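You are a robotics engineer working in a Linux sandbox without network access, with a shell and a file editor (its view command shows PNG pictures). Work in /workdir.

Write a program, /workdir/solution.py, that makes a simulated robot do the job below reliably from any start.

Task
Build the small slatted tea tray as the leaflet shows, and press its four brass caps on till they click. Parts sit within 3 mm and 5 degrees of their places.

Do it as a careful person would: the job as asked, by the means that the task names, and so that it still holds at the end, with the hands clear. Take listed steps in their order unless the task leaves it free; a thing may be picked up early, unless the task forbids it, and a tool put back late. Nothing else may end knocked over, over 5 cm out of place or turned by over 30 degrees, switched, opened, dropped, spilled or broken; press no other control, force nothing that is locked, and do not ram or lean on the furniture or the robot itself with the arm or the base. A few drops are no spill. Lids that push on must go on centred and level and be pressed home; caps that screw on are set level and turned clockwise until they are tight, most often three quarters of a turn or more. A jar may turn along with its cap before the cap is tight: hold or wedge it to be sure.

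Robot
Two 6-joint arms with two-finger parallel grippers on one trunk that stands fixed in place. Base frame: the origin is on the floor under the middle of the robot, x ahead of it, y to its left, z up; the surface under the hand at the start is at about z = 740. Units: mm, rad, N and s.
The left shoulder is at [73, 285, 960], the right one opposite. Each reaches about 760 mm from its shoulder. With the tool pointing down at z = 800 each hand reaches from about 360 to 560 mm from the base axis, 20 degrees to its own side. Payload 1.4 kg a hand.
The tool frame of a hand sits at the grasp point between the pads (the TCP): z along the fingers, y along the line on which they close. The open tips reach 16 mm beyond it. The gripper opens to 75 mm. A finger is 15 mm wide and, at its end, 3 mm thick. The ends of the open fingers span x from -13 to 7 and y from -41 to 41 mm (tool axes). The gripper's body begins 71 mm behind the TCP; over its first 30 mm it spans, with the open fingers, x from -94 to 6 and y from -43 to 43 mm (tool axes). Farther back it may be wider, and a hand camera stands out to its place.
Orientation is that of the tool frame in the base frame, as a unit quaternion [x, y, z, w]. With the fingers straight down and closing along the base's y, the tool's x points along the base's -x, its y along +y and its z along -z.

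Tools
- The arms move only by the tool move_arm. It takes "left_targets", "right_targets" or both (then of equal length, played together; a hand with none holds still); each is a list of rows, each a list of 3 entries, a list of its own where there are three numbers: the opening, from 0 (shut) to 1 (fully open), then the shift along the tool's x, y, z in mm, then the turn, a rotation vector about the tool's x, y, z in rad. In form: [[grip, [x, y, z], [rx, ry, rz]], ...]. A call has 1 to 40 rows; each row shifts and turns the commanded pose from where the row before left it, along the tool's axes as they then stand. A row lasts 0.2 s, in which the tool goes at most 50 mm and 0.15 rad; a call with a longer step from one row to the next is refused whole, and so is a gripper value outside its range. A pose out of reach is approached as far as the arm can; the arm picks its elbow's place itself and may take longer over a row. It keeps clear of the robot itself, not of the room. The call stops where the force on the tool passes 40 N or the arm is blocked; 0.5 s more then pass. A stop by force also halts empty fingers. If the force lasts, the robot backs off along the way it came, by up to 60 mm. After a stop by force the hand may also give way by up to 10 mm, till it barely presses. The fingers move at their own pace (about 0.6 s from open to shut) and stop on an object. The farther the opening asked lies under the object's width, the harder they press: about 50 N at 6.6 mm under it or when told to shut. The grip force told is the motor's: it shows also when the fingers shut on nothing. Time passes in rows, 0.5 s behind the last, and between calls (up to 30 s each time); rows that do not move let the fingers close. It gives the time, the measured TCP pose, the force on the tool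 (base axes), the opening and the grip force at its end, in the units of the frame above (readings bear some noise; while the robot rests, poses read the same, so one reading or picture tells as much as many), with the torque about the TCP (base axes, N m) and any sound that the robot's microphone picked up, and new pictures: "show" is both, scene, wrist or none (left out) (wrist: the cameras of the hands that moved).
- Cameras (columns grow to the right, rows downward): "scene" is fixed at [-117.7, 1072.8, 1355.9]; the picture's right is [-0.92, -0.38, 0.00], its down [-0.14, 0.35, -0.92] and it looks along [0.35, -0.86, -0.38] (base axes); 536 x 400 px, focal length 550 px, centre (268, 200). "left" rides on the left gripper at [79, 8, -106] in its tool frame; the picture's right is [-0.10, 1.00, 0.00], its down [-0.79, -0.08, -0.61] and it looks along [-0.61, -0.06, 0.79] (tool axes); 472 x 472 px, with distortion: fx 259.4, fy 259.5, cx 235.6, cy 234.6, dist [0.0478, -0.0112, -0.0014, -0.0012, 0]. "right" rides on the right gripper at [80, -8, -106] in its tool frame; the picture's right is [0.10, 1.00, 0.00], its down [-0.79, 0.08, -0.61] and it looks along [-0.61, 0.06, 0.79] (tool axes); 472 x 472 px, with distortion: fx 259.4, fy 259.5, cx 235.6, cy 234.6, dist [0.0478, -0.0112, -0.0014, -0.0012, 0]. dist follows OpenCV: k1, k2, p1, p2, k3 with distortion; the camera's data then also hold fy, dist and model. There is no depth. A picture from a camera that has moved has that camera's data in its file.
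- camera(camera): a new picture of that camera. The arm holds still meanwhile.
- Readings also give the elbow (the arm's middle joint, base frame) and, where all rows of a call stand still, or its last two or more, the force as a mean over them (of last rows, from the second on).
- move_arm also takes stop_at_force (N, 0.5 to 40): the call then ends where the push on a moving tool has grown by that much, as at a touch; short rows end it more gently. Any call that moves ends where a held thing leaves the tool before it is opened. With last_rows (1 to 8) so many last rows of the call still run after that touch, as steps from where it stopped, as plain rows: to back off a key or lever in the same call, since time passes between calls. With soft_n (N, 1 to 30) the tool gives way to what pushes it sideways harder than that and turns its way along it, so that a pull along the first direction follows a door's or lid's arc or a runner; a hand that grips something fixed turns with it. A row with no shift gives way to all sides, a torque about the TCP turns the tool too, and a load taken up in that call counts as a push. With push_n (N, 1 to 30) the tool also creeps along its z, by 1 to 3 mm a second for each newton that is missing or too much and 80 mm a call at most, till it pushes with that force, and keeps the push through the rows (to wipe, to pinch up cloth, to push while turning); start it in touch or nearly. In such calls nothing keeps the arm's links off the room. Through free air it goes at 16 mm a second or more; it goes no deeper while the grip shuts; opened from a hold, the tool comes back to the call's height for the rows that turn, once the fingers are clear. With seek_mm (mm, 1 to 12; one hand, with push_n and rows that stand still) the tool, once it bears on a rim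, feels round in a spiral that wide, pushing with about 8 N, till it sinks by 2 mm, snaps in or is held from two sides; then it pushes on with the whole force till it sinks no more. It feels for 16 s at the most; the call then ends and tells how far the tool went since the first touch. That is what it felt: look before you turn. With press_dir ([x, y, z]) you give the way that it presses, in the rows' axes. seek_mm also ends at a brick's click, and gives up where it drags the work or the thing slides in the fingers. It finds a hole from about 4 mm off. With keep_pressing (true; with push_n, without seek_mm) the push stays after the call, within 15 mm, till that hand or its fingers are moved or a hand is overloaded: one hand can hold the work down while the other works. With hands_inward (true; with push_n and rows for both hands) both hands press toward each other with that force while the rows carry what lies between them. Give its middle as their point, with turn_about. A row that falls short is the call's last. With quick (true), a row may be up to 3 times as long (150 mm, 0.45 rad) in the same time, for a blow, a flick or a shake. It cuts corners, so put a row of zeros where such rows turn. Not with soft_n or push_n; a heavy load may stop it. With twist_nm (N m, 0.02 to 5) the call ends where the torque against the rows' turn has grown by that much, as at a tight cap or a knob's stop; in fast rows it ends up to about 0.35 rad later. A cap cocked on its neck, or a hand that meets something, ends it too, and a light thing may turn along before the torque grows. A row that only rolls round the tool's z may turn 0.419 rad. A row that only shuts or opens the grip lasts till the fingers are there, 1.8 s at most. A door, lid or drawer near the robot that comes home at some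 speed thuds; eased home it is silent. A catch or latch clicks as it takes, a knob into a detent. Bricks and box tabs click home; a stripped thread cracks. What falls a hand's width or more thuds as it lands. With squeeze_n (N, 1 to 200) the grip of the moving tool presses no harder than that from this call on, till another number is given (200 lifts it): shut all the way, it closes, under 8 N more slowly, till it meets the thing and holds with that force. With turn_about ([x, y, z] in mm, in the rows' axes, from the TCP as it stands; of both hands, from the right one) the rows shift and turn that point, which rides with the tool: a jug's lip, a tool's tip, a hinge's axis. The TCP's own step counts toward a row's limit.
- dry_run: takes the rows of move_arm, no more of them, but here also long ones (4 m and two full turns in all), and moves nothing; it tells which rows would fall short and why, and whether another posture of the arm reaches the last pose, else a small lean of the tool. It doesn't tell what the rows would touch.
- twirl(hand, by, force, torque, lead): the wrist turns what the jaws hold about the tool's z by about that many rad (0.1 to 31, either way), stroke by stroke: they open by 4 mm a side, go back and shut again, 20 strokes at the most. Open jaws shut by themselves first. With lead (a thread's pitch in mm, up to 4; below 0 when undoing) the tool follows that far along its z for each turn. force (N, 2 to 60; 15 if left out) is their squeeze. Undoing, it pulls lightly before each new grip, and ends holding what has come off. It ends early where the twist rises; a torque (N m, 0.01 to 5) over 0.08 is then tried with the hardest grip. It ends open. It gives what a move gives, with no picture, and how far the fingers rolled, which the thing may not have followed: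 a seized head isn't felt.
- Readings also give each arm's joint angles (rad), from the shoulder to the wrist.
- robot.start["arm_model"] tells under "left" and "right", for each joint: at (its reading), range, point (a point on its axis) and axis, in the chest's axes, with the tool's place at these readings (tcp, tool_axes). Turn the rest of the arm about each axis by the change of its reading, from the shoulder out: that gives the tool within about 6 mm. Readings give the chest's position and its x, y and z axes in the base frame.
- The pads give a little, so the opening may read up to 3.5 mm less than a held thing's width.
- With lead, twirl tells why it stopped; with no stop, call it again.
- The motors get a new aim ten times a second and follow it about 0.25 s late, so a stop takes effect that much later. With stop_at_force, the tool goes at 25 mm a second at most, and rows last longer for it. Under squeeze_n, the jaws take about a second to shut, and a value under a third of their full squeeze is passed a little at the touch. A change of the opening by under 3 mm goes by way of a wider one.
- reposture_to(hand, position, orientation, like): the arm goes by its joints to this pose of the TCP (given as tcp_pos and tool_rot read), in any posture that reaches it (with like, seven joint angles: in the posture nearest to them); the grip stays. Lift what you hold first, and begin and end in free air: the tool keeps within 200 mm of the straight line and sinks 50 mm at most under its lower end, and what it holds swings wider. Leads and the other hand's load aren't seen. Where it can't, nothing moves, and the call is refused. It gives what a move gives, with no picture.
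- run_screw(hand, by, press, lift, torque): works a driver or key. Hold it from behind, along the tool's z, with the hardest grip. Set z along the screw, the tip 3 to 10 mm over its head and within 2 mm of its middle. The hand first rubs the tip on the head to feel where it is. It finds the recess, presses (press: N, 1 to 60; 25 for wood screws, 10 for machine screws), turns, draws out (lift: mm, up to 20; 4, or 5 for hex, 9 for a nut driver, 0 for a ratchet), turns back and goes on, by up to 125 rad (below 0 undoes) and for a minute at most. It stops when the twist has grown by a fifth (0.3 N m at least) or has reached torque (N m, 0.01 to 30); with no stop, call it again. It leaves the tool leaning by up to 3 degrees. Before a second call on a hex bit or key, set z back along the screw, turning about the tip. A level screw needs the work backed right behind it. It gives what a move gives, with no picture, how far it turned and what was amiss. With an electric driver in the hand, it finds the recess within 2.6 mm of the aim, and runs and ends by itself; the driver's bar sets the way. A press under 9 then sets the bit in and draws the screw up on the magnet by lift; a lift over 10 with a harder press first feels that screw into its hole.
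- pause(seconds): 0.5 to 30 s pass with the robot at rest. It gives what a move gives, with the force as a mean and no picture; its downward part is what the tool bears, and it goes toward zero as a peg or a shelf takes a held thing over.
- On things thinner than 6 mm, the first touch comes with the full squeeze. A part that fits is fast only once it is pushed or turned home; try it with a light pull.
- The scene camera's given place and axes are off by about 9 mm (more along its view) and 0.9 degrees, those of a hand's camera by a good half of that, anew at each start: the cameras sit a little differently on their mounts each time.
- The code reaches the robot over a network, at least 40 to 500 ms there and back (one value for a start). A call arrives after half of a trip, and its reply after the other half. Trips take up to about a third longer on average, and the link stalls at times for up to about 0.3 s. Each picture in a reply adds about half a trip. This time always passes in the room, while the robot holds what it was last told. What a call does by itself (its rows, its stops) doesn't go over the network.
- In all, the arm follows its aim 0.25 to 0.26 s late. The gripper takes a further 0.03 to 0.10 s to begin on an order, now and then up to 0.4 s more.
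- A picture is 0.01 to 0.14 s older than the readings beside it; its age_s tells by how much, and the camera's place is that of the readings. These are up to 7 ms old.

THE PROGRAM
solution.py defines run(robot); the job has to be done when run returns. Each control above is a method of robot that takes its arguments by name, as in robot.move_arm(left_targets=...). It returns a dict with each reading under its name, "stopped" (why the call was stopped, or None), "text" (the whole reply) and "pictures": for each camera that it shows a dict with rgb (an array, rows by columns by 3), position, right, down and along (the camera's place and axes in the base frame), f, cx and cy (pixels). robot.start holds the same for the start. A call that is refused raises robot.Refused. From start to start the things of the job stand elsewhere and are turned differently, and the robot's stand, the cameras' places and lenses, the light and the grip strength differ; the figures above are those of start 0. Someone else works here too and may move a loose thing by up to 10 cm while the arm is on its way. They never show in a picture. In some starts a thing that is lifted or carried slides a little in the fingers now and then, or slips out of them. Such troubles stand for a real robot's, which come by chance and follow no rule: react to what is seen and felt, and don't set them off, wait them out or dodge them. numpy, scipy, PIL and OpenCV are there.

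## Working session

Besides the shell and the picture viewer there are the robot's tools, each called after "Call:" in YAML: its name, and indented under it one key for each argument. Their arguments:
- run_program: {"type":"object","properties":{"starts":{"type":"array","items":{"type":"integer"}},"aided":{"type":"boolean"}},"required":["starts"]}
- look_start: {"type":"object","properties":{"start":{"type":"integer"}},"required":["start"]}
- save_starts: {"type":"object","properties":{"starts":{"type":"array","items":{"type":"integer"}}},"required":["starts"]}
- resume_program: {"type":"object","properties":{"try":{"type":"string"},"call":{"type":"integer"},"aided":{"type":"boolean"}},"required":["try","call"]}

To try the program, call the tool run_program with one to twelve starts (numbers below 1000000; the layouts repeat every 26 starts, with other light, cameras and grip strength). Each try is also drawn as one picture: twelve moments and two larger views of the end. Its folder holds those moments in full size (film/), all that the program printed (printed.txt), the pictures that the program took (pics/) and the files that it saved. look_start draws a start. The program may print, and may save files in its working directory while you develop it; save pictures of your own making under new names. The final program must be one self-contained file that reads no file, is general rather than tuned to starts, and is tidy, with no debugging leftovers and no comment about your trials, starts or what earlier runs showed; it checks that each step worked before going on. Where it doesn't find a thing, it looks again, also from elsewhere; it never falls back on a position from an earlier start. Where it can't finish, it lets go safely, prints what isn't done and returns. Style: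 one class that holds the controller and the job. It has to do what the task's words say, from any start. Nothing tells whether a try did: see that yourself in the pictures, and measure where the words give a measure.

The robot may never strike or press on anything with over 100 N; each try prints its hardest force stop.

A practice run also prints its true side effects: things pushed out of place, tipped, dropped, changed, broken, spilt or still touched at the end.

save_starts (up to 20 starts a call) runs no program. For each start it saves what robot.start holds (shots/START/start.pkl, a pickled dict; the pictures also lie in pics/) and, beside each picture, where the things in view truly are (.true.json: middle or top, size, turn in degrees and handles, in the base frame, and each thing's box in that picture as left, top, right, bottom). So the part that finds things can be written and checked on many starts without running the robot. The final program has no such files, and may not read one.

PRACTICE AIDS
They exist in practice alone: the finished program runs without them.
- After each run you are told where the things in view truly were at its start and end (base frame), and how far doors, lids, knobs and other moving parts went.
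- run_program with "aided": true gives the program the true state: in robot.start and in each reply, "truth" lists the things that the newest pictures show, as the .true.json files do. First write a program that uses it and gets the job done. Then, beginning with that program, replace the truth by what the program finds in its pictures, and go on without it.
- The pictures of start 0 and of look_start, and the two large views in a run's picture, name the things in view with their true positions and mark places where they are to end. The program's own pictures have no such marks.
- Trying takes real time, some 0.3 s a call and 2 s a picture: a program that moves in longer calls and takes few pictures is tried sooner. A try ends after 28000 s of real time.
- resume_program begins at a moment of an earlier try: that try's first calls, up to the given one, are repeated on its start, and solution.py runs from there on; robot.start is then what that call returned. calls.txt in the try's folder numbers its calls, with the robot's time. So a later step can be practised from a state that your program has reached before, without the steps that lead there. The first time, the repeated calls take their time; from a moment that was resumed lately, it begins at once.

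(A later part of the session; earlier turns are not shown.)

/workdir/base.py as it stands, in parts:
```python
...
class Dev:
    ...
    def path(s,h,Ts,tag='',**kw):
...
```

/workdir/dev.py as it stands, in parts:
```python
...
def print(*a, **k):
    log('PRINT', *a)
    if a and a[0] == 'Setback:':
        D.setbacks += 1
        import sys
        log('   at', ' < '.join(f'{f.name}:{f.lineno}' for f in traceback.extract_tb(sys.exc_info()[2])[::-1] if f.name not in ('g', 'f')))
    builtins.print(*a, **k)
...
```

```bash
cd /workdir && sed -n 1015,1092p solution.py; sed -n 1274,1406p solution.py; sed -n 466,606p solution.py
```

```text
def make_seats():
    """The places of the parts in the frame, in the leaflet's order; entry is how far above its seat a part goes in.

    The outer slats come first: between the wall and a neighbour there is no room to open the fingers.
    """
    seats = [('pan', 0, 0, 7.5, 0, 38.5)]
    seats += [('bearer', x, 0, 23, ROUND, 23) for x in (POCKET_X, -POCKET_X)]
    seats += [('slat', 0, y, 32, 0, 14) for y in np.array([-2.5, 2.5, -1.5, 1.5, -0.5, 0.5]) * SLAT_PITCH]
    seats += [('rail', x, 0, RIM_HEIGHT, ROUND, 20) for x in (PIN_X, -PIN_X)]
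    seats += [('cap', PIN_X * a, PIN_Y * b, RIM_HEIGHT + 12, 0, 8) for a, b in SIGNS]
    return [Record(kind=kind, place=flat_pose(x, y, z, yaw), entry=entry, filled=False, clicked=False, tries=0)
            for kind, x, y, z, yaw, entry in seats]


def tray_shape(seats, expected=None):
    """The frame with the parts that are in it, and perhaps that of one more seat."""
    bare = SHAPES['frame']
    shapes = [bare] + [moved(SHAPES[seat.kind], seat.place) for seat in seats if seat.filled or seat is expected]
    return make_shape(bare.colour, [shape.pieces for shape in shapes if shape.colour == bare.colour],
                      np.vstack([shape.boxes for shape in shapes]), vivid=bare.vivid)


# The ways in which a part seen from afar may turn out to lie, each with a turn about the vertical.
LIES = {'cap': [('cap', 0), ('upturned cap', 0)] + [('fallen cap', yaw) for yaw in np.arange(12) * np.pi / 6],
        'bearer': [('bearer', 0), ('fallen bearer', 0), ('fallen bearer', np.pi)]}


# A part that has fallen onto the tray: the kinds to look for, and how well one must account for what is seen there.
STRAYS = {'bearer': ['bearer', 'fallen bearer']}
STRAY_SCORES = {'pan': 0.25, 'bearer': 0.4, 'slat': 0.25, 'rail': 0.26, 'cap': 0.12}


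def plain_kind(kind):
    return kind.split()[-1]


# How a part is felt into its seat, stage by stage. One bottom corner, the toe, leads. A stage gives the toe's offset
# from the seat's mouth (along, across, up), the part's roll and pitch in degrees, the force that the toe is to exert
# (along, across, up) and that of the other end (across, up). A tilted part has room to spare in a tight opening.
STIR = [(x, y, -2, 0, 0, 0, 0, -0.4, 0, -0.4) for x, y in ((0, 0), (2.5, 0), (0, 2.5), (-3, 0), (0, -2.5), (2.5, 0), (0, 0))]
ENTRIES = {'pan': [(-6, -6, -6, 7, 9, 0, 0, 0, 0, 0),
                   (2, -6, -6, 7, 8, 0.7, 0, 0, 0, 0),
                   (2, -5, -6, 7, 0, 0.7, 0, 0, 0, 0),
                   (0, 2, -6, 6, 0, 0, 0.5, 0, 0.5, 0),
                   (0, 2, -7, 0, 0, 0, 0.5, -0.3, 0.5, -0.3),
                   (-2, 0, -10, 0, 0, 0, 0, -0.5, 0, -0.5),
                   (0, 0, -14, 0, 0, 0, 0, -0.5, 0, -0.5)],
           'bearer': [(-2.7, -3, -4.6, 20, 4, 0, 0, 0, 0, 0),
                      (-2.7, -3, -4.6, 20, 4, 0, 0, -0.7, 0, 0),
                      (1.5, -2.5, -4.6, 20, 4, 0, 0, -0.7, 0, 0),
                      (1.5, -2.5, -4.6, 20, 3, 1.7, 0, -0.7, 0, 0),
                      (1.5, -2.5, -4.6, 20, 0, 1.7, 0, -0.7, 0, -0.7),
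                      (0.5, -0.5, -4.6, 20, 0, 0.7, 2.2, -0.8, 0.5, -0.8),
                      (0, -0.5, -4.6, 17, 0, 0.3, 0.7, -0.8, 2.4, -0.8),
                      (0, 0, -5, 12, 0, 0, 2, -0.8, 1, -0.8),
                      (0, 0, -5.5, 7, 0, 0, 1, -0.8, 2.2, -0.8),
                      (0, 0, -7, 0, 0, 0, 1.2, -1, 1.2, -1),
                      (0, 0, -11, 0, 0, 0, 0, -0.7, 0, -0.7)],
           'slat': [(-8, 0, -9, 0, 10, 0, 0, 0, 0, 0),
                    (2, 0, -9, 0, 9, 0.7, 0, 0, 0, 0),
                    (3, 0, -8, 0, 3, 0.7, 0, -0.2, 0, 0),
                    (2, 0, -8, 0, -1, 0.7, 0, -0.2, 0, -0.3),
                    (0, 0, -8.5, 0, 0, 0, 0, -0.4, 0, -0.4),
                    (0, 2.5, -9, 0, 0, 0, 0.3, -0.4, 0.3, -0.4),
                    (0, -2.5, -10, 0, 0, 0, -0.3, -0.4, -0.3, -0.4),
                    (0, 0, -14, 0, 0, 0, 0, -0.8, 0, -0.8)],
           'rail': STIR + [(0, 0, -11, 0, 0, 0, 0, -0.7, 0, -0.7)],
           'cap': STIR + [(0, 0, -4, 0, 0, 0, 0, -0.8, 0, -0.8)]}
ENTERED = {'pan': 7.0, 'bearer': 5.5, 'slat': 10.0, 'rail': 5.5, 'cap': 2.0}

# After a miss, the aim is shifted in turn by these steps (along, across, up), as far as suits the part.
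AIMS = np.array([(3.5, 0, -1.5), (-3.5, 0, 1.5), (0, 3, 0), (0, -3, 0), (6, 0, -2.5), (-6, 0, 2.5),
                 (3, 3, 0), (-3, -3, 0), (3, -3, 0), (-3, 3, 0)])
AIM_SHARES = {'pan': (0.5, 0.5, 1), 'bearer': (0.3, 0.3, 1), 'slat': (0, 0.7, 1), 'rail': (1, 0.7, 0), 'cap': (1, 1, 0)}


    def play(self, hand, path, look=False):
        """Moves along rows of joint angles, leading each joint by its friction; gives a view at the end if asked."""
        rows = []
        for joints in path:
            joints = self.off_stand(hand, joints, 0)
            hand.drift = np.clip(hand.drift + (joints - hand.goal) / 0.002, -1, 1)
            hand.goal = joints
            start = hand.aim
            led = self.off_stand(hand, np.clip(joints + hand.trim + FRICTION * hand.drift, JOINT_LOW, JOINT_HIGH), 0)
            whole = to_step(inverse(start) @ forward(hand.root, led))
            count = int(max(np.linalg.norm(whole[:3]) / 49, np.linalg.norm(whole[3:]) / 0.147)) + 1
            for number in range(count):
                step = to_step(inverse(hand.aim) @ start @ from_step(whole * (number + 1) / count))
                step = np.r_[step[:3].round(1), step[3:].round(3)]  # the robot rounds too, and would drift off
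                hand.aim = hand.aim @ from_step(step)
                rows.append([hand.grip, step[:3].tolist(), step[3:].tolist()])
        while rows:
            batch, rows = rows[:40], rows[40:]
            show = 'wrist' if look and not rows else 'none'
            self.read(hand, self.robot.move_arm(**{hand.name + '_targets': batch}, show=show))
            reason = self.reply['stopped'] or 'out of reach' in self.reply['text'] and 'a pose was out of reach'
            if reason:
                self.regain(hand)
                raise RuntimeError(f'the {hand.name} arm stopped: {reason}')
        return self.view(hand) if look else None

    def regain(self, hand):
        """After a stop the commanded pose is unknown: draw back a little, then command a pose outright."""
        step = to_step(inverse(hand.tool) @ tool_pose(hand, self.off_stand(hand, self.lifted(hand, hand.joints, 35), 12))) / 3
        self.read(hand, self.robot.move_arm(**{hand.name + '_targets': [[hand.grip, step[:3].tolist(), step[3:].tolist()]] * 3}))
        hand.aim, hand.goal = hand.reading, hand.joints
        self.robot.reposture_to(hand=hand.name, position=self.reply[hand.name + '_tcp_pos'],
                                orientation=self.reply[hand.name + '_tool_rot'], like=self.reply[hand.name + '_joint angles'])

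    def view(self, hand):
        picture = self.reply['pictures'][hand.name]
        lens = Record(fx=picture['f'], fy=picture['fy'], cx=picture['cx'], cy=picture['cy'],
                      dist=np.array(picture['dist'], float))
        view = Record(hand=hand, lens=lens, rgb=picture['rgb'], joints=hand.joints, width=hand.width)
        self.orient(view)
        return view

    @staticmethod
    def orient(view):
        """Brings a view up to date with what is known of its hand's errors."""
        view.camera = camera_pose(view.hand, view.joints)
        view.free = gripper_mask(view.lens, view.rgb.shape[:2], mount_pose(view.hand), view.width, 3)

    def set_opening(self, hand, opening):
        hand.grip = float(np.clip(opening / FULL_OPENING, 0, 1))
        self.play(hand, [hand.goal])

    @staticmethod
    def lifted(hand, joints, height):
        return reachable(joints_for(hand, raised(tool_pose(hand, joints), height)))

    @staticmethod
    def extent(hand):
        """Points on the hand and its load, in the tool's axes."""
        load = [apply(hand.hold, outline_of(hand.held.kind))] if hand.held else []
        return np.vstack([*hand_points(hand.held_width if hand.held else hand.grip * FULL_OPENING), *load])

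    def off_stand(self, hand, joints, margin):
        """The same posture, or else one further ahead that keeps the hand and its load off the robot's stand."""
        short = margin - stand_gap(hand, joints, self.extent(hand))
        return reachable(joints_for(hand, pose(X * short) @ tool_pose(hand, joints))) if short > 0 else joints

    def headroom(self, hand, joints):
        """How far the hand and its load are above everything on the table."""
        tool = tool_pose(hand, joints)
        if self.heights is None:
            return tool[2, 3] - TABLE - 105
        return clearance(self.heights, self.heights.broad, tool, self.extent(hand))

    def route(self, hand, end):
        """Corners of a way to some joint angles that passes over everything, if need be with the arm drawn in."""
        def drawn_in(joints):
            return reachable(joints + max(1.35 - joints[2], 0) * np.array([0, -0.62, 1, -0.38, 0, 0]))

        start, best = hand.goal, None
        for stops in ([start, end], [start, drawn_in(start), drawn_in(end), end]):
            way = np.vstack([np.linspace(a, b, int(np.abs(b - a).max() / 0.05) + 2) for a, b in zip(stops, stops[1:])])
            way = [self.off_stand(hand, joints, 15) for joints in way]
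            needs = np.array([max(28 - self.headroom(hand, joints), 0) for joints in way])
            needs = np.array([needs[max(index - 2, 0):index + 3].max() for index in range(len(needs))])
            if best is None or needs[1:-1].sum() + 300 < best[1][1:-1].sum():
                best = way, needs
        return [start] + [self.lifted(hand, joints, need) if need else joints for joints, need in zip(*best)] + [end]

    def travel(self, hand, joints, look=False):
        """Goes a long way, and ends with every joint coming from its usual side."""
        for other in self.hands:
            if other is not hand and not other.parked and hand.parked:
                self.park(other)
        hand.parked, hand.landings = False, 0
        before = reachable(joints - RUN_UP - (0, 0.04, 0, -0.04, 0, 0))
        return self.play(hand, paced(self.route(hand, before)) + [(before + joints) / 2, joints, joints], look)

    def lookout(self, hand, bearing, distance, lean):
        bearing = np.radians(bearing) * hand.side
        position = np.r_[hand.root[:2] + distance * np.array([np.cos(bearing), np.sin(bearing)]), TABLE + 210]
        return reachable(solve(hand.root, pose(position, tool_attitude(bearing, np.radians(lean)))))

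    def park(self, hand, station=PARKED):
        hand.parked = False
        self.travel(hand, self.lookout(hand, *station))
        hand.parked = True

    def column(self, hand, tool, start, end, stride=8.0):
        """Rows straight up or down between two heights above a pose."""
        heights = np.linspace(start, end, int(abs(end - start) / stride) + 2)[1:]
        return [reachable(joints_for(hand, raised(tool, height))) for height in heights]

    def land(self, hand, tool, tolerance=0.7, rise=20.0, look=False, tries=4):
        """Comes down to a pose in free air, again and again till the readings agree with it; the joints are sticky."""
        top = reachable(joints_for(hand, raised(tool, rise)))
        for attempt in range(tries):
            before = reachable(top - RUN_UP)
            corners = [hand.goal, self.lifted(hand, hand.goal, max(tool[2, 3] + rise - hand.tool[2, 3], 0)), before]
            self.play(hand, paced(corners) + [top] + self.column(hand, tool, rise, 0))
            miss = to_step(inverse(hand.tool) @ tool_pose(hand, hand.goal))
            across = np.linalg.norm((hand.tool[:3, :3] @ miss[:3]) * (1, 1, 0.5)) + 40 * np.linalg.norm(miss[3:])
            if across < tolerance + 0.2 * attempt:
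                break
            hand.landings += 1
            hand.trim = np.clip(hand.trim + max(0.8 / hand.landings, 0.3) * (hand.goal - hand.joints), -0.035, 0.035)
        return self.play(hand, [hand.goal], True) if look else None

    def rise(self, hand, height, look=False):
        return self.play(hand, self.column(hand, tool_pose(hand, hand.goal), 0, height, 12.0), look)

    # ------------------------------------------------------------ getting to know the robot and the table



def visible_edges(view, shape, place, blockers=()):
    """The pieces of a shape that a view shows when the shape lies at place (camera axes)."""
    pieces, eye = shape.pieces, inverse(place)[:3, 3]
    along, outward, spread = pieces[:, 3:6], pieces[:, 6:9], pieces[:, 9]
    sideways = unit(np.cross(along, eye - pieces[:, :3]))
    sideways *= np.where(np.sum(sideways * outward, 1) < 0, -1, 1)[:, None]
    outline = np.sum(sideways * outward, 1) >= np.cos(spread) - 1e-9
    crease = ~outline & (np.sum((eye - pieces[:, :3]) * outward, 1) > 0) & (spread > 0.6)
    bulge = np.where(outline[:, None], sideways, outward)
    points = pieces[:, :3] + bulge * pieces[:, 10:11]
    probes = points + bulge * 0.8
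    inside = apply(place, points)
    pixels = project(view.lens, inside)
    rows, columns = view.free.shape
    keep = (outline | crease) & (inside[:, 2] > 25) & (np.abs(inside[:, :2]).max(1) < 1.3 * inside[:, 2])
    keep &= view.free[np.clip(pixels[:, 1], 0, rows - 1).astype(int), np.clip(pixels[:, 0], 0, columns - 1).astype(int)]
    keep[keep] = ~hidden(probes[keep], eye, shape.boxes)
    for where, boxes in blockers:
        back = inverse(where)
        keep[keep] = ~hidden(apply(back, probes[keep]), apply(back, eye), boxes)
    points, pixels, inside = points[keep], pixels[keep], inside[keep]
    shifts = np.stack([project(view.lens, inside + 0.1 * axis) - pixels for axis in place[:3, :3].T], -1) * 10
    tangent = np.einsum('nij,nj->ni', shifts, along[keep])
    normal = unit(tangent[:, ::-1] * (1, -1))
    normal *= np.where(np.einsum('ni,nij,nj->n', normal, shifts, sideways[keep]) < 0, -1, 1)[:, None]
    weight = np.minimum(np.linalg.norm(tangent, axis=1) * pieces[keep, 11] / 4, 1) * np.where(outline[keep], 1, 0.3)
    ends = shape.bar & (np.abs(along[keep, 1]) > 0.99)
    return Record(pixels=pixels, normal=normal, outline=outline[keep], weight=weight * (1 + 4 * ends), ends=ends,
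                  motion=np.concatenate([shifts, np.cross(points[:, None], shifts)], -1))


def match_scores(view, shape, edges, steps, scale):
    """How well the edges, moved by each of the steps, lie on the picture's edges and colour borders."""
    rows, columns = view.free.shape
    moved = steps.astype(np.float32) @ edges.motion.transpose(2, 1, 0).reshape(6, -1).astype(np.float32)
    x, y = np.split(moved + edges.pixels.T.ravel().astype(np.float32), 2, 1)
    stack = picture_layers(view, ('edges', scale)).reshape(-1, columns)
    found = cv2.remap(stack, x, np.clip(y, 0, rows - 1) + np.float32(direction_of(edges.normal) * rows), cv2.INTER_NEAREST)
    scores = found @ edges.weight.astype(np.float32)
    colour = picture_layers(view, (shape.colour, scale))
    dx, dy = (edges.normal.T * (1 + scale)).astype(np.float32)
    inner, outer = [cv2.remap(colour, x + sign * dx, y + sign * dy, cv2.INTER_NEAREST, borderMode=cv2.BORDER_REPLICATE)
                    for sign in (-1, 1)]
    return (scores + (inner - 0.7 * outer) @ (edges.weight * edges.outline).astype(np.float32)) / edges.weight.sum()


def search(view, shape, place, doubt, blockers, seed):
    """The best match among many poses drawn from the doubt (a covariance of steps in the shape's axes)."""
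    random = np.random.default_rng(seed)
    root = np.linalg.cholesky(doubt)
    edges = visible_edges(view, shape, place, blockers)
    if len(edges.weight) < 6:
        return place
    edges = Record(**{name: values[::len(values) // 400 + 1] for name, values in vars(edges).items()})
    across = np.einsum('ni,nij->nj', edges.normal, edges.motion) @ root
    _, sizes, axes = np.linalg.svd(across * np.sqrt(edges.weight / edges.weight.sum())[:, None], full_matrices=False)
    basis = axes @ root.T
    crowd = np.zeros((1, 6))
    scales = [scale for scale in (6.0, 3.0, 1.6) if scale < sizes[0] * 0.8] + [0.8]
    for number, scale in enumerate(scales + [0.8]):
        fine = 0.5 if number == len(scales) else 1.0
        spread = np.full(6, 1.3) if number == 0 else np.minimum(fine * 0.6 * scale / np.maximum(sizes, 1e-6), 0.5)
        count = 4000 if number == 0 else 1500
        crowd = np.r_[crowd, crowd[random.integers(len(crowd), size=count)] + random.normal(size=(count, 6)) * spread]
        scores = match_scores(view, shape, edges, crowd @ basis, scale) - 0.003 * np.sum(crowd ** 2, 1)
        crowd = crowd[np.argsort(-scores)[:30]]
    return place @ from_step(crowd[0] @ basis)


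def edge_offsets(view, edges, reach):
    """For each piece, how far out the nearest clear edge of the picture lies (px), and how clear it is."""
    spots = np.arange(-reach - 1.5, reach + 1.51, 0.5)
    tangent = edges.normal[:, ::-1] * (1, -1)
    line = edges.pixels[:, None] + spots[None, :, None] * edges.normal[:, None]
    profile = sum(sample(picture_layers(view, IMAGE), line + shift * tangent[:, None]) for shift in (-1.2, 0, 1.2)) / 3
    profile = (profile[:, 2:] + 2 * profile[:, 1:-1] + profile[:, :-2]) / 4
    slope = np.linalg.norm(profile[:, 2:] - profile[:, :-2], axis=2)
    spots, middle = spots[3:-3], slope[:, 1:-1]
    peaks = (middle >= slope[:, 2:]) & (middle > slope[:, :-2])
    merit = np.where(peaks, middle * np.exp(-0.5 * (spots / (0.6 * reach)) ** 2), 0)
    best, index = merit.argmax(1), np.arange(len(merit))
    before, at, after = slope[index, best], slope[index, best + 1], slope[index, best + 2]
    offsets = spots[best] + 0.25 * np.clip((before - after) / np.minimum(before - 2 * at + after, -1e-6), -1, 1)
    return offsets, np.where(merit.max(1) > 0, ramp(at, 2.5, 10), 0)


def refine(view, shape, place, guess, doubt, blockers):
    """Draws the shape's edges onto those of the picture; gives its place, what the picture told, and the match's merit."""
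    prior = np.linalg.inv(doubt)
    for reach in (3.0, 2.5, 2.0, 1.5, 1.5):
        edges = visible_edges(view, shape, place, blockers)
        if len(edges.weight) < 6:
            return Record(place=guess, prior=prior, knowledge=0 * prior, across=np.eye(6), seen=0.0, support=0.0, merit=0.0)
        offsets, clear = edge_offsets(view, edges, reach)
        across = np.einsum('ni,nij->nj', edges.normal, edges.motion)
        strayed, step = to_step(inverse(guess) @ place), np.zeros(6)
        for tolerance in (reach, reach / 2, reach / 3):
            left = offsets - across @ step
            weight = edges.weight * clear / (1 + (left / tolerance) ** 2) ** 2 / 0.5 ** 2
            knowledge = across.T @ (across * weight[:, None])
            step = np.linalg.solve(knowledge + prior, across.T @ (weight * offsets) - prior @ strayed)
        place = place @ from_step(step)
    outline, met = edges.weight * edges.outline, clear * (np.abs(left) < 0.8)
    share, ends = outline / max(outline.sum(), 1), outline * edges.ends
    colour = share @ sample(picture_layers(view, (shape.colour, 0)), (edges.pixels - 1.8 * edges.normal)[None])[0]
    support = min(share @ met, 0.35 + (ends @ met + 2) / (ends.sum() + 2))
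    return Record(place=place, prior=prior, knowledge=knowledge, across=across, seen=outline.sum(), support=support,
                  merit=(2 * support + min(colour / shape.vivid, 1)) / 3)


def fit(view, shape, guess, doubts, blockers=()):
    """Finds a shape near a guess, both in the camera's axes.

    A poor match is searched for again under the next doubt. What that finds must be better, and not the same edges.
    """
    telling = np.r_[1, 1, 1, 1 - np.abs(shape.axis)]
    best = None
    for number, doubt in enumerate(doubts):
        doubt, found = doubt * np.outer(telling, telling) + 1e-9 * np.eye(6), Record(place=guess)
        for seed, share in enumerate((1, 0.2)):
            place = search(view, shape, found.place, doubt * share, blockers, 2 * number + seed)
            found = refine(view, shape, place, guess, doubt, blockers)
            found.surprise, best = number, best or found
            apart = np.abs(best.across @ to_step(inverse(best.place) @ found.place)).max()
            if found.merit - 0.06 * (number - best.surprise) > best.merit and (number == best.surprise or apart > 2.5):
                best = found
            if best.merit > 0.9:
                return best
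    return best


def tempered(found, guess):
    """A part's place and the doubt left. Its edges err together, so a fit counts for less, most so as to range and tilt."""
    ray = np.r_[unit(inverse(found.place)[:3, 3]), 0, 0, 0]
    share = np.linalg.inv(3 * np.eye(6) + found.knowledge @ (doubt_of(0.1, (0.7, 0.7, 0.15)) + 2 * np.outer(ray, ray)))
    doubt = np.linalg.inv(found.prior + share @ found.knowledge)
    back = doubt @ (np.eye(6) - share) @ found.prior @ to_step(inverse(found.place) @ guess)
    return found.place @ from_step(back), doubt
```

Call:
run_program:
  starts: [44,50,40,29,47,42]
  aided: false

```text
start 44: the program ran to its end; ended at 1794 s after 597 calls; force stops 0; side effects: none; picture: runs/042_start44/film.png
truly, at the start (base frame, mm): tea tray frame middle [547.0, -39.0, 773.0], turned 90.0 degrees; small drip pan middle [536.0, -413.0, 759.0], turned 87.0 degrees; tray slat middle [304.0, 292.0, 755.0], turned -82.0 degrees; tray slat middle [358.0, 220.0, 755.0], turned -90.0 degrees; tray slat middle [401.0, 220.0, 755.0], turned -90.0 degrees; tray slat middle [444.0, 220.0, 755.0], turned -90.0 degrees; tray slat middle [487.0, 220.0, 755.0], turned -90.0 degrees; tray slat middle [530.0, 220.0, 755.0], turned -90.0 degrees; notched bearer middle [582.0, 224.0, 757.0], turned 81.0 degrees; end rail middle [433.0, -310.0, 754.0], turned -90.0 degrees; notched bearer middle [665.0, 254.0, 754.0], turned -59.0 degrees; end rail middle [374.0, -82.0, 746.0], turned 51.0 degrees; brass cap middle [557.0, -207.0, 755.0], turned 57.0 degrees; brass cap middle [283.0, -12.0, 747.0], turned 66.0 degrees; brass cap middle [379.0, -462.0, 748.0], turned -171.0 degrees; brass cap middle [290.0, -284.0, 747.0],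 turned -135.0 degrees
truly, at the end (base frame, mm): tea tray frame middle [389.0, -51.0, 773.0], turned 84.0 degrees; small drip pan middle [390.0, -53.0, 759.0], turned 85.0 degrees; tray slat middle [379.0, -50.0, 779.0], turned 84.0 degrees; tray slat middle [399.0, -52.0, 779.0], turned 85.0 degrees; tray slat middle [421.0, -54.0, 779.0], turned 84.0 degrees; tray slat middle [337.0, -46.0, 779.0], turned 85.0 degrees; tray slat middle [358.0, -48.0, 779.0], turned 84.0 degrees; tray slat middle [442.0, -56.0, 779.0], turned 85.0 degrees; notched bearer middle [395.0, 8.0, 772.0], turned 174.0 degrees; end rail middle [378.0, -158.0, 792.0], turned 175.0 degrees; notched bearer middle [384.0, -112.0, 772.0], turned -6.0 degrees; end rail middle [399.0, 55.0, 792.0], turned -6.0 degrees; brass cap middle [347.0, 60.0, 805.0], turned -97.0 degrees; brass cap middle [451.0, 50.0, 805.0], turned 11.0 degrees; brass cap middle [327.0, -153.0, 805.0], turned -178.0 degrees; brass cap middle [430.0, -163.0, 805.0], turned 120.0 degrees
Setback: the left arm stopped: a pose was out of reach
The tray is built.

start 50: the program ran to its end; ended at 1966 s after 642 calls; force stops 0; side effects: none; picture: runs/042_start50/film.png
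truly, at the start (base frame, mm): tea tray frame middle [498.0, -39.0, 773.0], turned -86.0 degrees; small drip pan middle [540.0, -310.0, 759.0], turned -90.0 degrees; tray slat middle [315.0, 220.0, 755.0], turned -90.0 degrees; tray slat middle [358.0, 220.0, 755.0], turned -90.0 degrees; tray slat middle [401.0, 220.0, 755.0], turned -90.0 degrees; tray slat middle [444.0, 220.0, 755.0], turned -90.0 degrees; tray slat middle [485.0, 202.0, 755.0], turned -96.0 degrees; tray slat middle [530.0, 220.0, 755.0], turned -90.0 degrees; notched bearer middle [574.0, 251.0, 757.0], turned 92.0 degrees; end rail middle [433.0, -310.0, 754.0], turned -90.0 degrees; notched bearer middle [634.0, 315.0, 757.0], turned 81.0 degrees; end rail middle [347.0, -75.0, 746.0], turned 110.0 degrees; brass cap middle [629.0, -292.0, 747.0], turned -87.0 degrees; brass cap middle [393.0, -442.0, 748.0], turned 0.0 degrees; brass cap middle [398.0, -168.0, 747.0], turned -63.0 degrees; brass cap middle [287.0, -328.0, 748.0], turned 91.0 degrees
truly, at the end (base frame, mm): tea tray frame middle [372.0, -45.0, 773.0], turned -80.0 degrees; small drip pan middle [373.0, -45.0, 759.0], turned -80.0 degrees; tray slat middle [363.0, -48.0, 779.0], turned -80.0 degrees; tray slat middle [342.0, -52.0, 779.0], turned 100.0 degrees; tray slat middle [425.0, -37.0, 779.0], turned -80.0 degrees; tray slat middle [404.0, -40.0, 779.0], turned 100.0 degrees; tray slat middle [321.0, -54.0, 779.0], turned 100.0 degrees; tray slat middle [383.0, -44.0, 779.0], turned -80.0 degrees; notched bearer middle [363.0, 14.0, 772.0], turned 10.0 degrees; end rail middle [390.0, -151.0, 792.0], turned -170.0 degrees; notched bearer middle [383.0, -105.0, 772.0], turned 10.0 degrees; end rail middle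 [354.0, 60.0, 792.0], turned 10.0 degrees; brass cap middle [442.0, -142.0, 805.0], turned 173.0 degrees; brass cap middle [339.0, -160.0, 805.0], turned 34.0 degrees; brass cap middle [303.0, 51.0, 805.0], turned 110.0 degrees; brass cap middle [406.0, 69.0, 805.0], turned 64.0 degrees
Setback: the rail is not where it was
Setback: the fingers closed to 0.0 mm on the cap
The tray is built.

start 40: the program ran to its end; ended at 2052 s after 638 calls; force stops 0; side effects: none; picture: runs/042_start40/film.png
truly, at the start (base frame, mm): tea tray frame middle [563.0, 35.0, 773.0], turned 8.0 degrees; small drip pan middle [582.0, -291.0, 759.0], turned 0.0 degrees; tray slat middle [362.0, 156.0, 755.0], turned -95.0 degrees; tray slat middle [408.0, 270.0, 755.0], turned -90.0 degrees; tray slat middle [451.0, 270.0, 755.0], turned -90.0 degrees; tray slat middle [494.0, 270.0, 755.0], turned -90.0 degrees; tray slat middle [537.0, 270.0, 755.0], turned -90.0 degrees; tray slat middle [580.0, 270.0, 755.0], turned -90.0 degrees; notched bearer middle [623.0, 270.0, 757.0], turned -90.0 degrees; end rail middle [379.0, -395.0, 752.0], turned 145.0 degrees; notched bearer middle [710.0, 300.0, 754.0], turned -138.0 degrees; end rail middle [447.0, -161.0, 754.0], turned 180.0 degrees; brass cap middle [321.0, -76.0, 747.0], turned -174.0 degrees; brass cap middle [316.0, -150.0, 747.0], turned 89.0 degrees; brass cap middle [331.0, -263.0, 747.0], turned -118.0 degrees; brass cap middle [599.0, -109.0, 747.0], turned -68.0 degrees
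truly, at the end (base frame, mm): tea tray frame middle [453.0, -20.0, 773.0], turned 2.0 degrees; small drip pan middle [454.0, -20.0, 759.0], turned 2.0 degrees; tray slat middle [456.0, -73.0, 779.0], turned -178.0 degrees; tray slat middle [455.0, -52.0, 779.0], turned -177.0 degrees; tray slat middle [454.0, -30.0, 779.0], turned -178.0 degrees; tray slat middle [452.0, 11.0, 779.0], turned -178.0 degrees; tray slat middle [452.0, 32.0, 779.0], turned -177.0 degrees; tray slat middle [453.0, -10.0, 779.0], turned 3.0 degrees; notched bearer middle [514.0, -18.0, 772.0], turned -88.0 degrees; end rail middle [346.0, -25.0, 792.0], turned -88.0 degrees; notched bearer middle [393.0, -23.0, 772.0], turned -88.0 degrees; end rail middle [561.0, -16.0, 792.0], turned 92.0 degrees; brass cap middle [558.0, 36.0, 805.0], turned 70.0 degrees; brass cap middle [348.0, -77.0, 805.0], turned -134.0 degrees; brass cap middle [344.0, 27.0, 805.0], turned -25.0 degrees; brass cap middle [562.0, -68.0, 805.0], turned -19.0 degrees
Setback: the slat has left the fingers
Setback: the cap is not where it was
The tray is built.

start 29: the program ran to its end; ended at 1448 s after 544 calls; force stops 0; side effects: none; picture: runs/042_start29/film.png
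truly, at the start (base frame, mm): tea tray frame middle [492.0, -131.0, 773.0], turned -94.0 degrees; small drip pan middle [544.0, -399.0, 759.0], turned -91.0 degrees; tray slat middle [315.0, 120.0, 755.0], turned -90.0 degrees; tray slat middle [358.0, 120.0, 755.0], turned -90.0 degrees; tray slat middle [401.0, 120.0, 755.0], turned -90.0 degrees; tray slat middle [444.0, 120.0, 755.0], turned -90.0 degrees; tray slat middle [269.0, 174.0, 747.0], turned -90.0 degrees; tray slat middle [530.0, 120.0, 755.0], turned -90.0 degrees; notched bearer middle [573.0, 120.0, 757.0], turned -90.0 degrees; end rail middle [437.0, -398.0, 754.0], turned -91.0 degrees; notched bearer middle [719.0, 136.0, 749.0], turned 32.0 degrees; end rail middle [386.0, -374.0, 754.0], turned -94.0 degrees; brass cap middle [333.0, -286.0, 755.0], turned 71.0 degrees; brass cap middle [320.0, -76.0, 747.0], turned 135.0 degrees; brass cap middle [332.0, -509.0, 755.0], turned -75.0 degrees; brass cap middle [438.0, -576.0, 747.0], turned -57.0 degrees
truly, at the end (base frame, mm): tea tray frame middle [494.0, -131.0, 773.0], turned -94.0 degrees; small drip pan middle [494.0, -133.0, 759.0], turned -94.0 degrees; tray slat middle [547.0, -134.0, 779.0], turned -94.0 degrees; tray slat middle [443.0, -128.0, 779.0], turned -94.0 degrees; tray slat middle [463.0, -129.0, 779.0], turned -94.0 degrees; tray slat middle [505.0, -132.0, 779.0], turned -94.0 degrees; notched bearer middle [499.0, -71.0, 772.0], turned -4.0 degrees; end rail middle [501.0, -25.0, 792.0], turned -3.0 degrees; notched bearer middle [491.0, -191.0, 772.0], turned 176.0 degrees; end rail middle [487.0, -238.0, 792.0], turned 176.0 degrees; brass cap middle [553.0, -28.0, 805.0], turned 57.0 degrees; brass cap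 middle [539.0, -241.0, 805.0], turned -167.0 degrees; checked towel middle [394.0, 500.0, 762.0], its own corners [[302.0, 599.0, 771.0], [302.0, 393.0, 774.0], [489.0, 406.0, 746.0], [500.0, 617.0, 746.0]], 36% lying open; bamboo washing basket middle [500.0, 500.0, 777.0], turned -90.0 degrees; pan board middle [464.0, -398.0, 744.0], turned -91.0 degrees; slat board middle [465.0, 120.0, 744.0], turned -90.0 degrees
The tray is built.

start 47: the program ran to its end; ended at 1625 s after 555 calls; force stops 0; side effects: none; picture: runs/042_start47/film.png
truly, at the start (base frame, mm): tea tray frame middle [452.0, -84.0, 773.0], turned 173.0 degrees; small drip pan middle [540.0, -360.0, 759.0], turned -90.0 degrees; tray slat middle [266.0, -41.0, 747.0], turned 92.0 degrees; tray slat middle [334.0, 195.0, 755.0], turned -65.0 degrees; tray slat middle [401.0, 170.0, 755.0], turned -90.0 degrees; tray slat middle [444.0, 170.0, 755.0], turned -90.0 degrees; tray slat middle [487.0, 170.0, 755.0], turned -90.0 degrees; tray slat middle [546.0, 161.0, 755.0], turned -89.0 degrees; notched bearer middle [590.0, 158.0, 757.0], turned -95.0 degrees; end rail middle [433.0, -360.0, 754.0], turned -90.0 degrees; notched bearer middle [717.0, 242.0, 749.0], turned -76.0 degrees; end rail middle [379.0, -360.0, 754.0], turned -90.0 degrees; brass cap middle [284.0, -279.0, 747.0], turned 138.0 degrees; brass cap middle [345.0, -526.0, 747.0], turned 132.0 degrees; brass cap middle [524.0, -548.0, 747.0], turned 24.0 degrees; brass cap middle [282.0, -326.0, 747.0], turned -59.0 degrees
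truly, at the end (base frame, mm): tea tray frame middle [416.0, -58.0, 773.0], turned -178.0 degrees; small drip pan middle [418.0, -58.0, 759.0], turned -178.0 degrees; tray slat middle [418.0, -110.0, 779.0], turned 2.0 degrees; tray slat middle [417.0, -68.0, 779.0], turned 2.0 degrees; tray slat middle [416.0, -27.0, 779.0], turned 2.0 degrees; tray slat middle [415.0, -6.0, 779.0], turned 2.0 degrees; tray slat middle [417.0, -48.0, 779.0], turned 2.0 degrees; tray slat middle [418.0, -89.0, 779.0], turned 2.0 degrees; notched bearer middle [356.0, -60.0, 772.0], turned 92.0 degrees; end rail middle [309.0, -61.0, 792.0], turned -88.0 degrees; notched bearer middle [477.0, -56.0, 772.0], turned -88.0 degrees; end rail middle [523.0, -54.0, 792.0], turned 92.0 degrees; brass cap middle [521.0, -2.0, 805.0], turned 50.0 degrees; brass cap middle [311.0, -113.0, 805.0], turned -107.0 degrees; brass cap middle [525.0, -106.0, 805.0], turned 71.0 degrees; brass cap middle [308.0, -9.0, 805.0], turned 33.0 degrees
Setback: the right camera has not seen the frame well enough
Setback: the cap does not go into its seat
The tray is built.

start 42: the program ran to its end; ended at 1585 s after 567 calls; force stops 0; side effects: none; picture: runs/042_start42/film.png
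truly, at the start (base frame, mm): tea tray frame middle [561.0, 12.0, 773.0], turned 169.0 degrees; small drip pan middle [654.0, -357.0, 759.0], turned -72.0 degrees; tray slat middle [415.0, 270.0, 755.0], turned -90.0 degrees; tray slat middle [458.0, 270.0, 755.0], turned -90.0 degrees; tray slat middle [525.0, 291.0, 755.0], turned 88.0 degrees; tray slat middle [459.0, 140.0, 747.0], turned 175.0 degrees; tray slat middle [587.0, 270.0, 755.0], turned -90.0 degrees; tray slat middle [630.0, 270.0, 755.0], turned -90.0 degrees; notched bearer middle [673.0, 270.0, 757.0], turned -90.0 degrees; end rail middle [533.0, -260.0, 754.0], turned -90.0 degrees; notched bearer middle [710.0, 317.0, 757.0], turned 95.0 degrees; end rail middle [393.0, -326.0, 753.0], turned -104.0 degrees; brass cap middle [369.0, -118.0, 747.0], turned 169.0 degrees; brass cap middle [455.0, -456.0, 747.0], turned -9.0 degrees; brass cap middle [542.0, -156.0, 755.0], turned 100.0 degrees; brass cap middle [450.0, -151.0, 755.0], turned 140.0 degrees
truly, at the end (base frame, mm): tea tray frame middle [486.0, -4.0, 773.0], turned 162.0 degrees; small drip pan middle [485.0, -4.0, 759.0], turned -18.0 degrees; tray slat middle [503.0, 45.0, 779.0], turned -18.0 degrees; tray slat middle [476.0, -34.0, 779.0], turned 162.0 degrees; tray slat middle [496.0, 25.0, 779.0], turned -18.0 degrees; tray slat middle [469.0, -54.0, 779.0], turned 162.0 degrees; tray slat middle [489.0, 5.0, 779.0], turned -18.0 degrees; tray slat middle [483.0, -15.0, 779.0], turned -18.0 degrees; notched bearer middle [429.0, 14.0, 772.0], turned 72.0 degrees; end rail middle [587.0, -38.0, 792.0], turned -108.0 degrees; notched bearer middle [543.0, -23.0, 772.0], turned -108.0 degrees; end rail middle [384.0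, 30.0, 792.0], turned -108.0 degrees; brass cap middle [603.0, 12.0, 805.0], turned 136.0 degrees; brass cap middle [400.0, 79.0, 805.0], turned 137.0 degrees; brass cap middle [570.0, -87.0, 805.0], turned 97.0 degrees; brass cap middle [368.0, -19.0, 805.0], turned -104.0 degrees
The tray is built.
```

View /workdir/runs/042_start29/film.png

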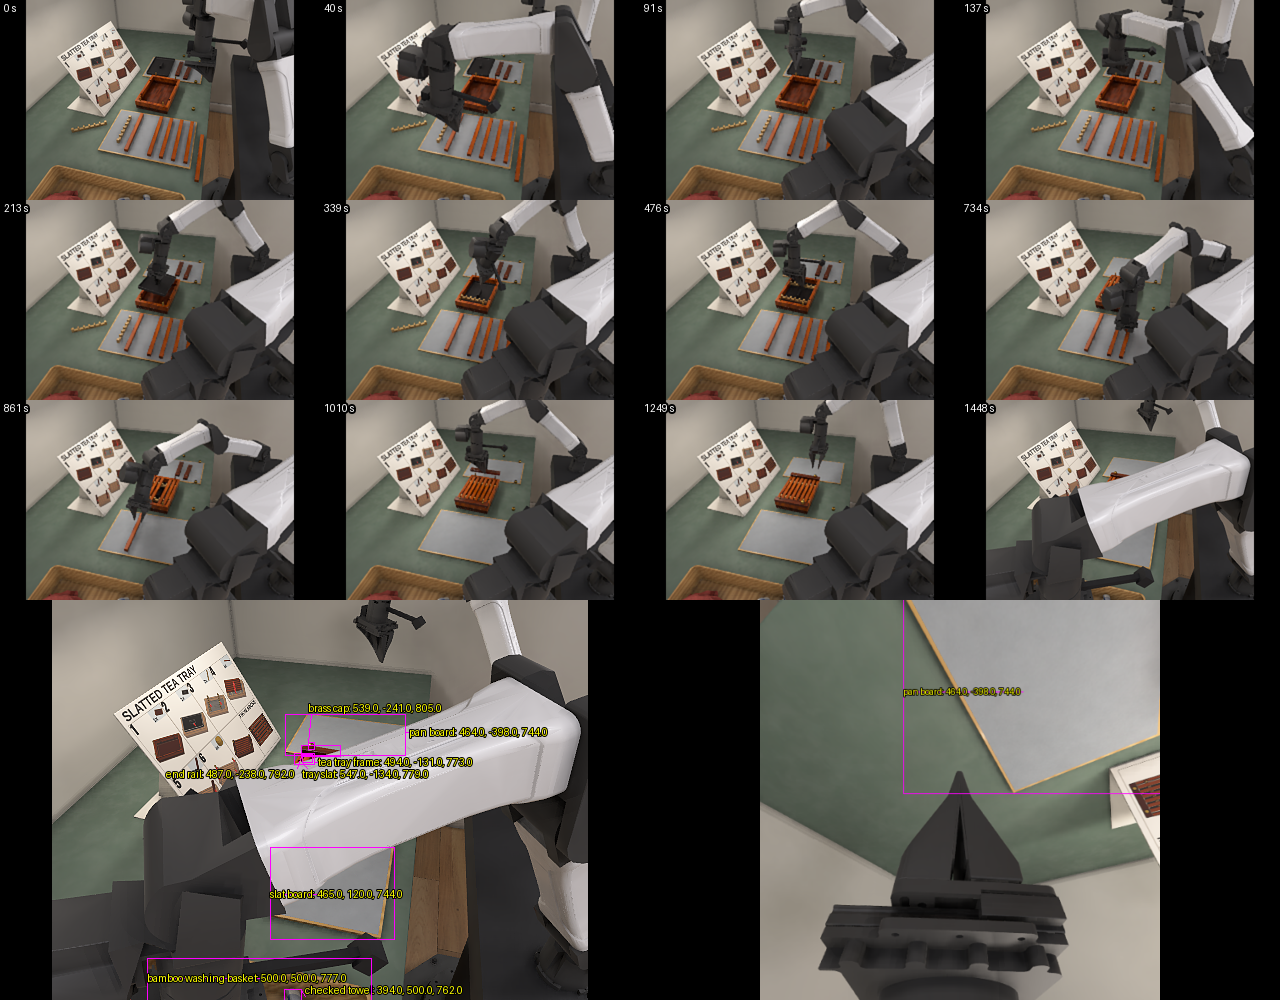

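```bash
cd /workdir
ls runs/042_start29 runs/042_start29/film; ls runs/042_start29/pics | tail -8; for s in 44 50 40 29 47 42; do echo $s $(grep -c . runs/042_start$s/calls.txt) $(grep -o -i -E "snap|pop|thud|crack" runs/042_start$s/calls.txt | sort | uniq -c | tr '\n' ' '); done; tail -3 runs/042_start29/calls.txt | cut -c1-300
```

```text
runs/042_start29:
calls.txt
film
film.png
pics
printed.txt
solution.py

runs/042_start29/film:
00_0s.png
01_40s.png
02_91s.png
03_137s.png
04_213s.png
05_339s.png
06_476s.png
07_734s.png
08_861s.png
09_1010s.png
10_1249s.png
11_1448s.png
598_right.json
598_right.png
599_right.json
599_right.png
600_right.json
600_right.png
601_right.json
601_right.png
44 597
50 642
40 638
29 544
47 555
42 567
542 1438.2 s move_arm
543 1442.6 s move_arm
544 1448.4 s move_arm
```

```bash
cd /workdir && python3 -c "
import cv2,glob,os,numpy as np
fs=sorted(glob.glob('runs/042_start29/pics/*.png'),key=lambda f:int(os.path.basename(f).split('_')[0]))[-4:]
ims=[cv2.resize(cv2.imread(f),None,fx=1.5,fy=1.5,interpolation=cv2.INTER_CUBIC)[:560] for f in fs]
cv2.imwrite('v/a.png',np.vstack([np.hstack(ims[:2]),np.hstack(ims[2:])]));print(fs)"
```

```text
['runs/042_start29/pics/598_right.png', 'runs/042_start29/pics/599_right.png', 'runs/042_start29/pics/600_right.png', 'runs/042_start29/pics/601_right.png']
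```

View /workdir/v/a.png

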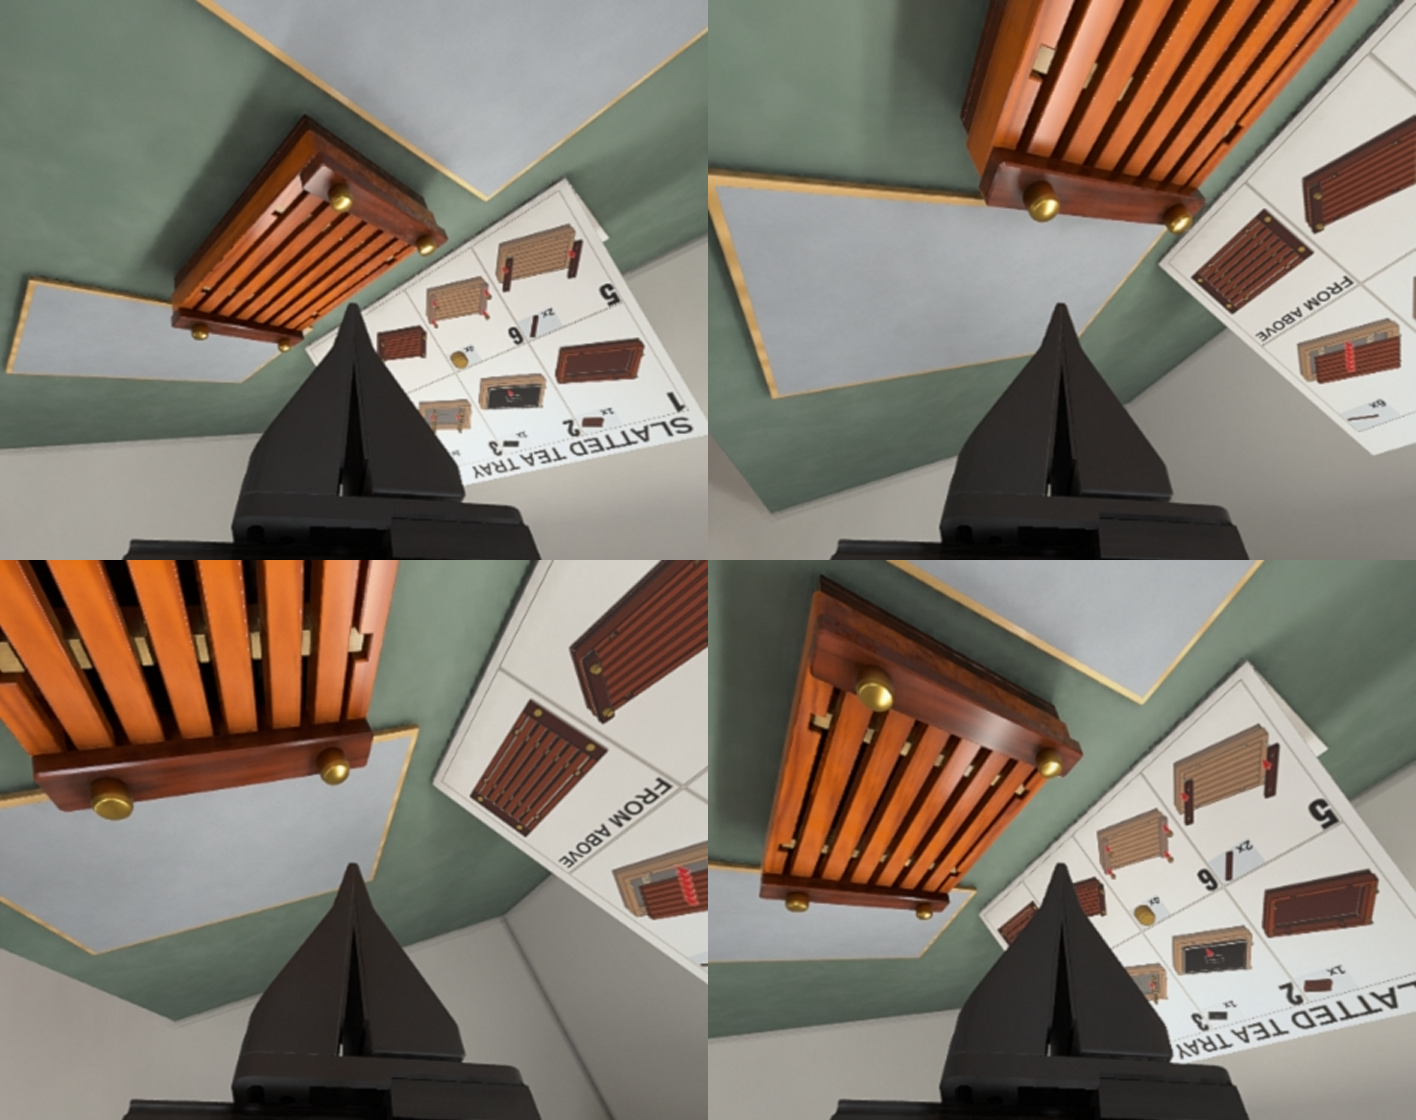

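```bash
cd /workdir && cmp solution.py runs/042_start29/solution.py && cmp solution.py final_v3.py && echo "unchanged" && for d in runs/04[012]_start*; do echo "$d: $(cat $d/printed.txt | tr '\n' '|')"; done
```

```text
unchanged
runs/040_start39: The tray is built.|
runs/040_start45: Setback: the bearer has been moved|The tray is built.|
runs/040_start49: Setback: the frame is not where it was|Setback: the rail does not go into its seat|The tray is built.|
runs/040_start51: The tray is built.|
runs/041_start27: Setback: the rail does not go into its seat|The tray is built.|
runs/041_start31: Setback: the bearer has been moved|Setback: the rail does not go into its seat|Setback: the rail does not go into its seat|The tray is built.|
runs/041_start33: Setback: the slat has left the fingers|Setback: the cap does not go into its seat|The tray is built.|
runs/041_start35: The tray is built.|
runs/041_start43: The tray is built.|
runs/041_start46: Setback: the fallen cap is not where it was|The tray is built.|
runs/042_start29: The tray is built.|
runs/042_start40: Setback: the slat has left the fingers|Setback: the cap is not where it was|The tray is built.|
runs/042_start42: The tray is built.|
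runs/042_start44: Setback: the left arm stopped: a pose was out of reach|The tray is built.|
runs/042_start47: Setback: the right camera has not seen the frame well enough|Setback: the cap does not go into its seat|The tray is built.|
runs/042_start50: Setback: the rail is not where it was|Setback: the fingers closed to 0.0 mm on the cap|The tray is built.|
```

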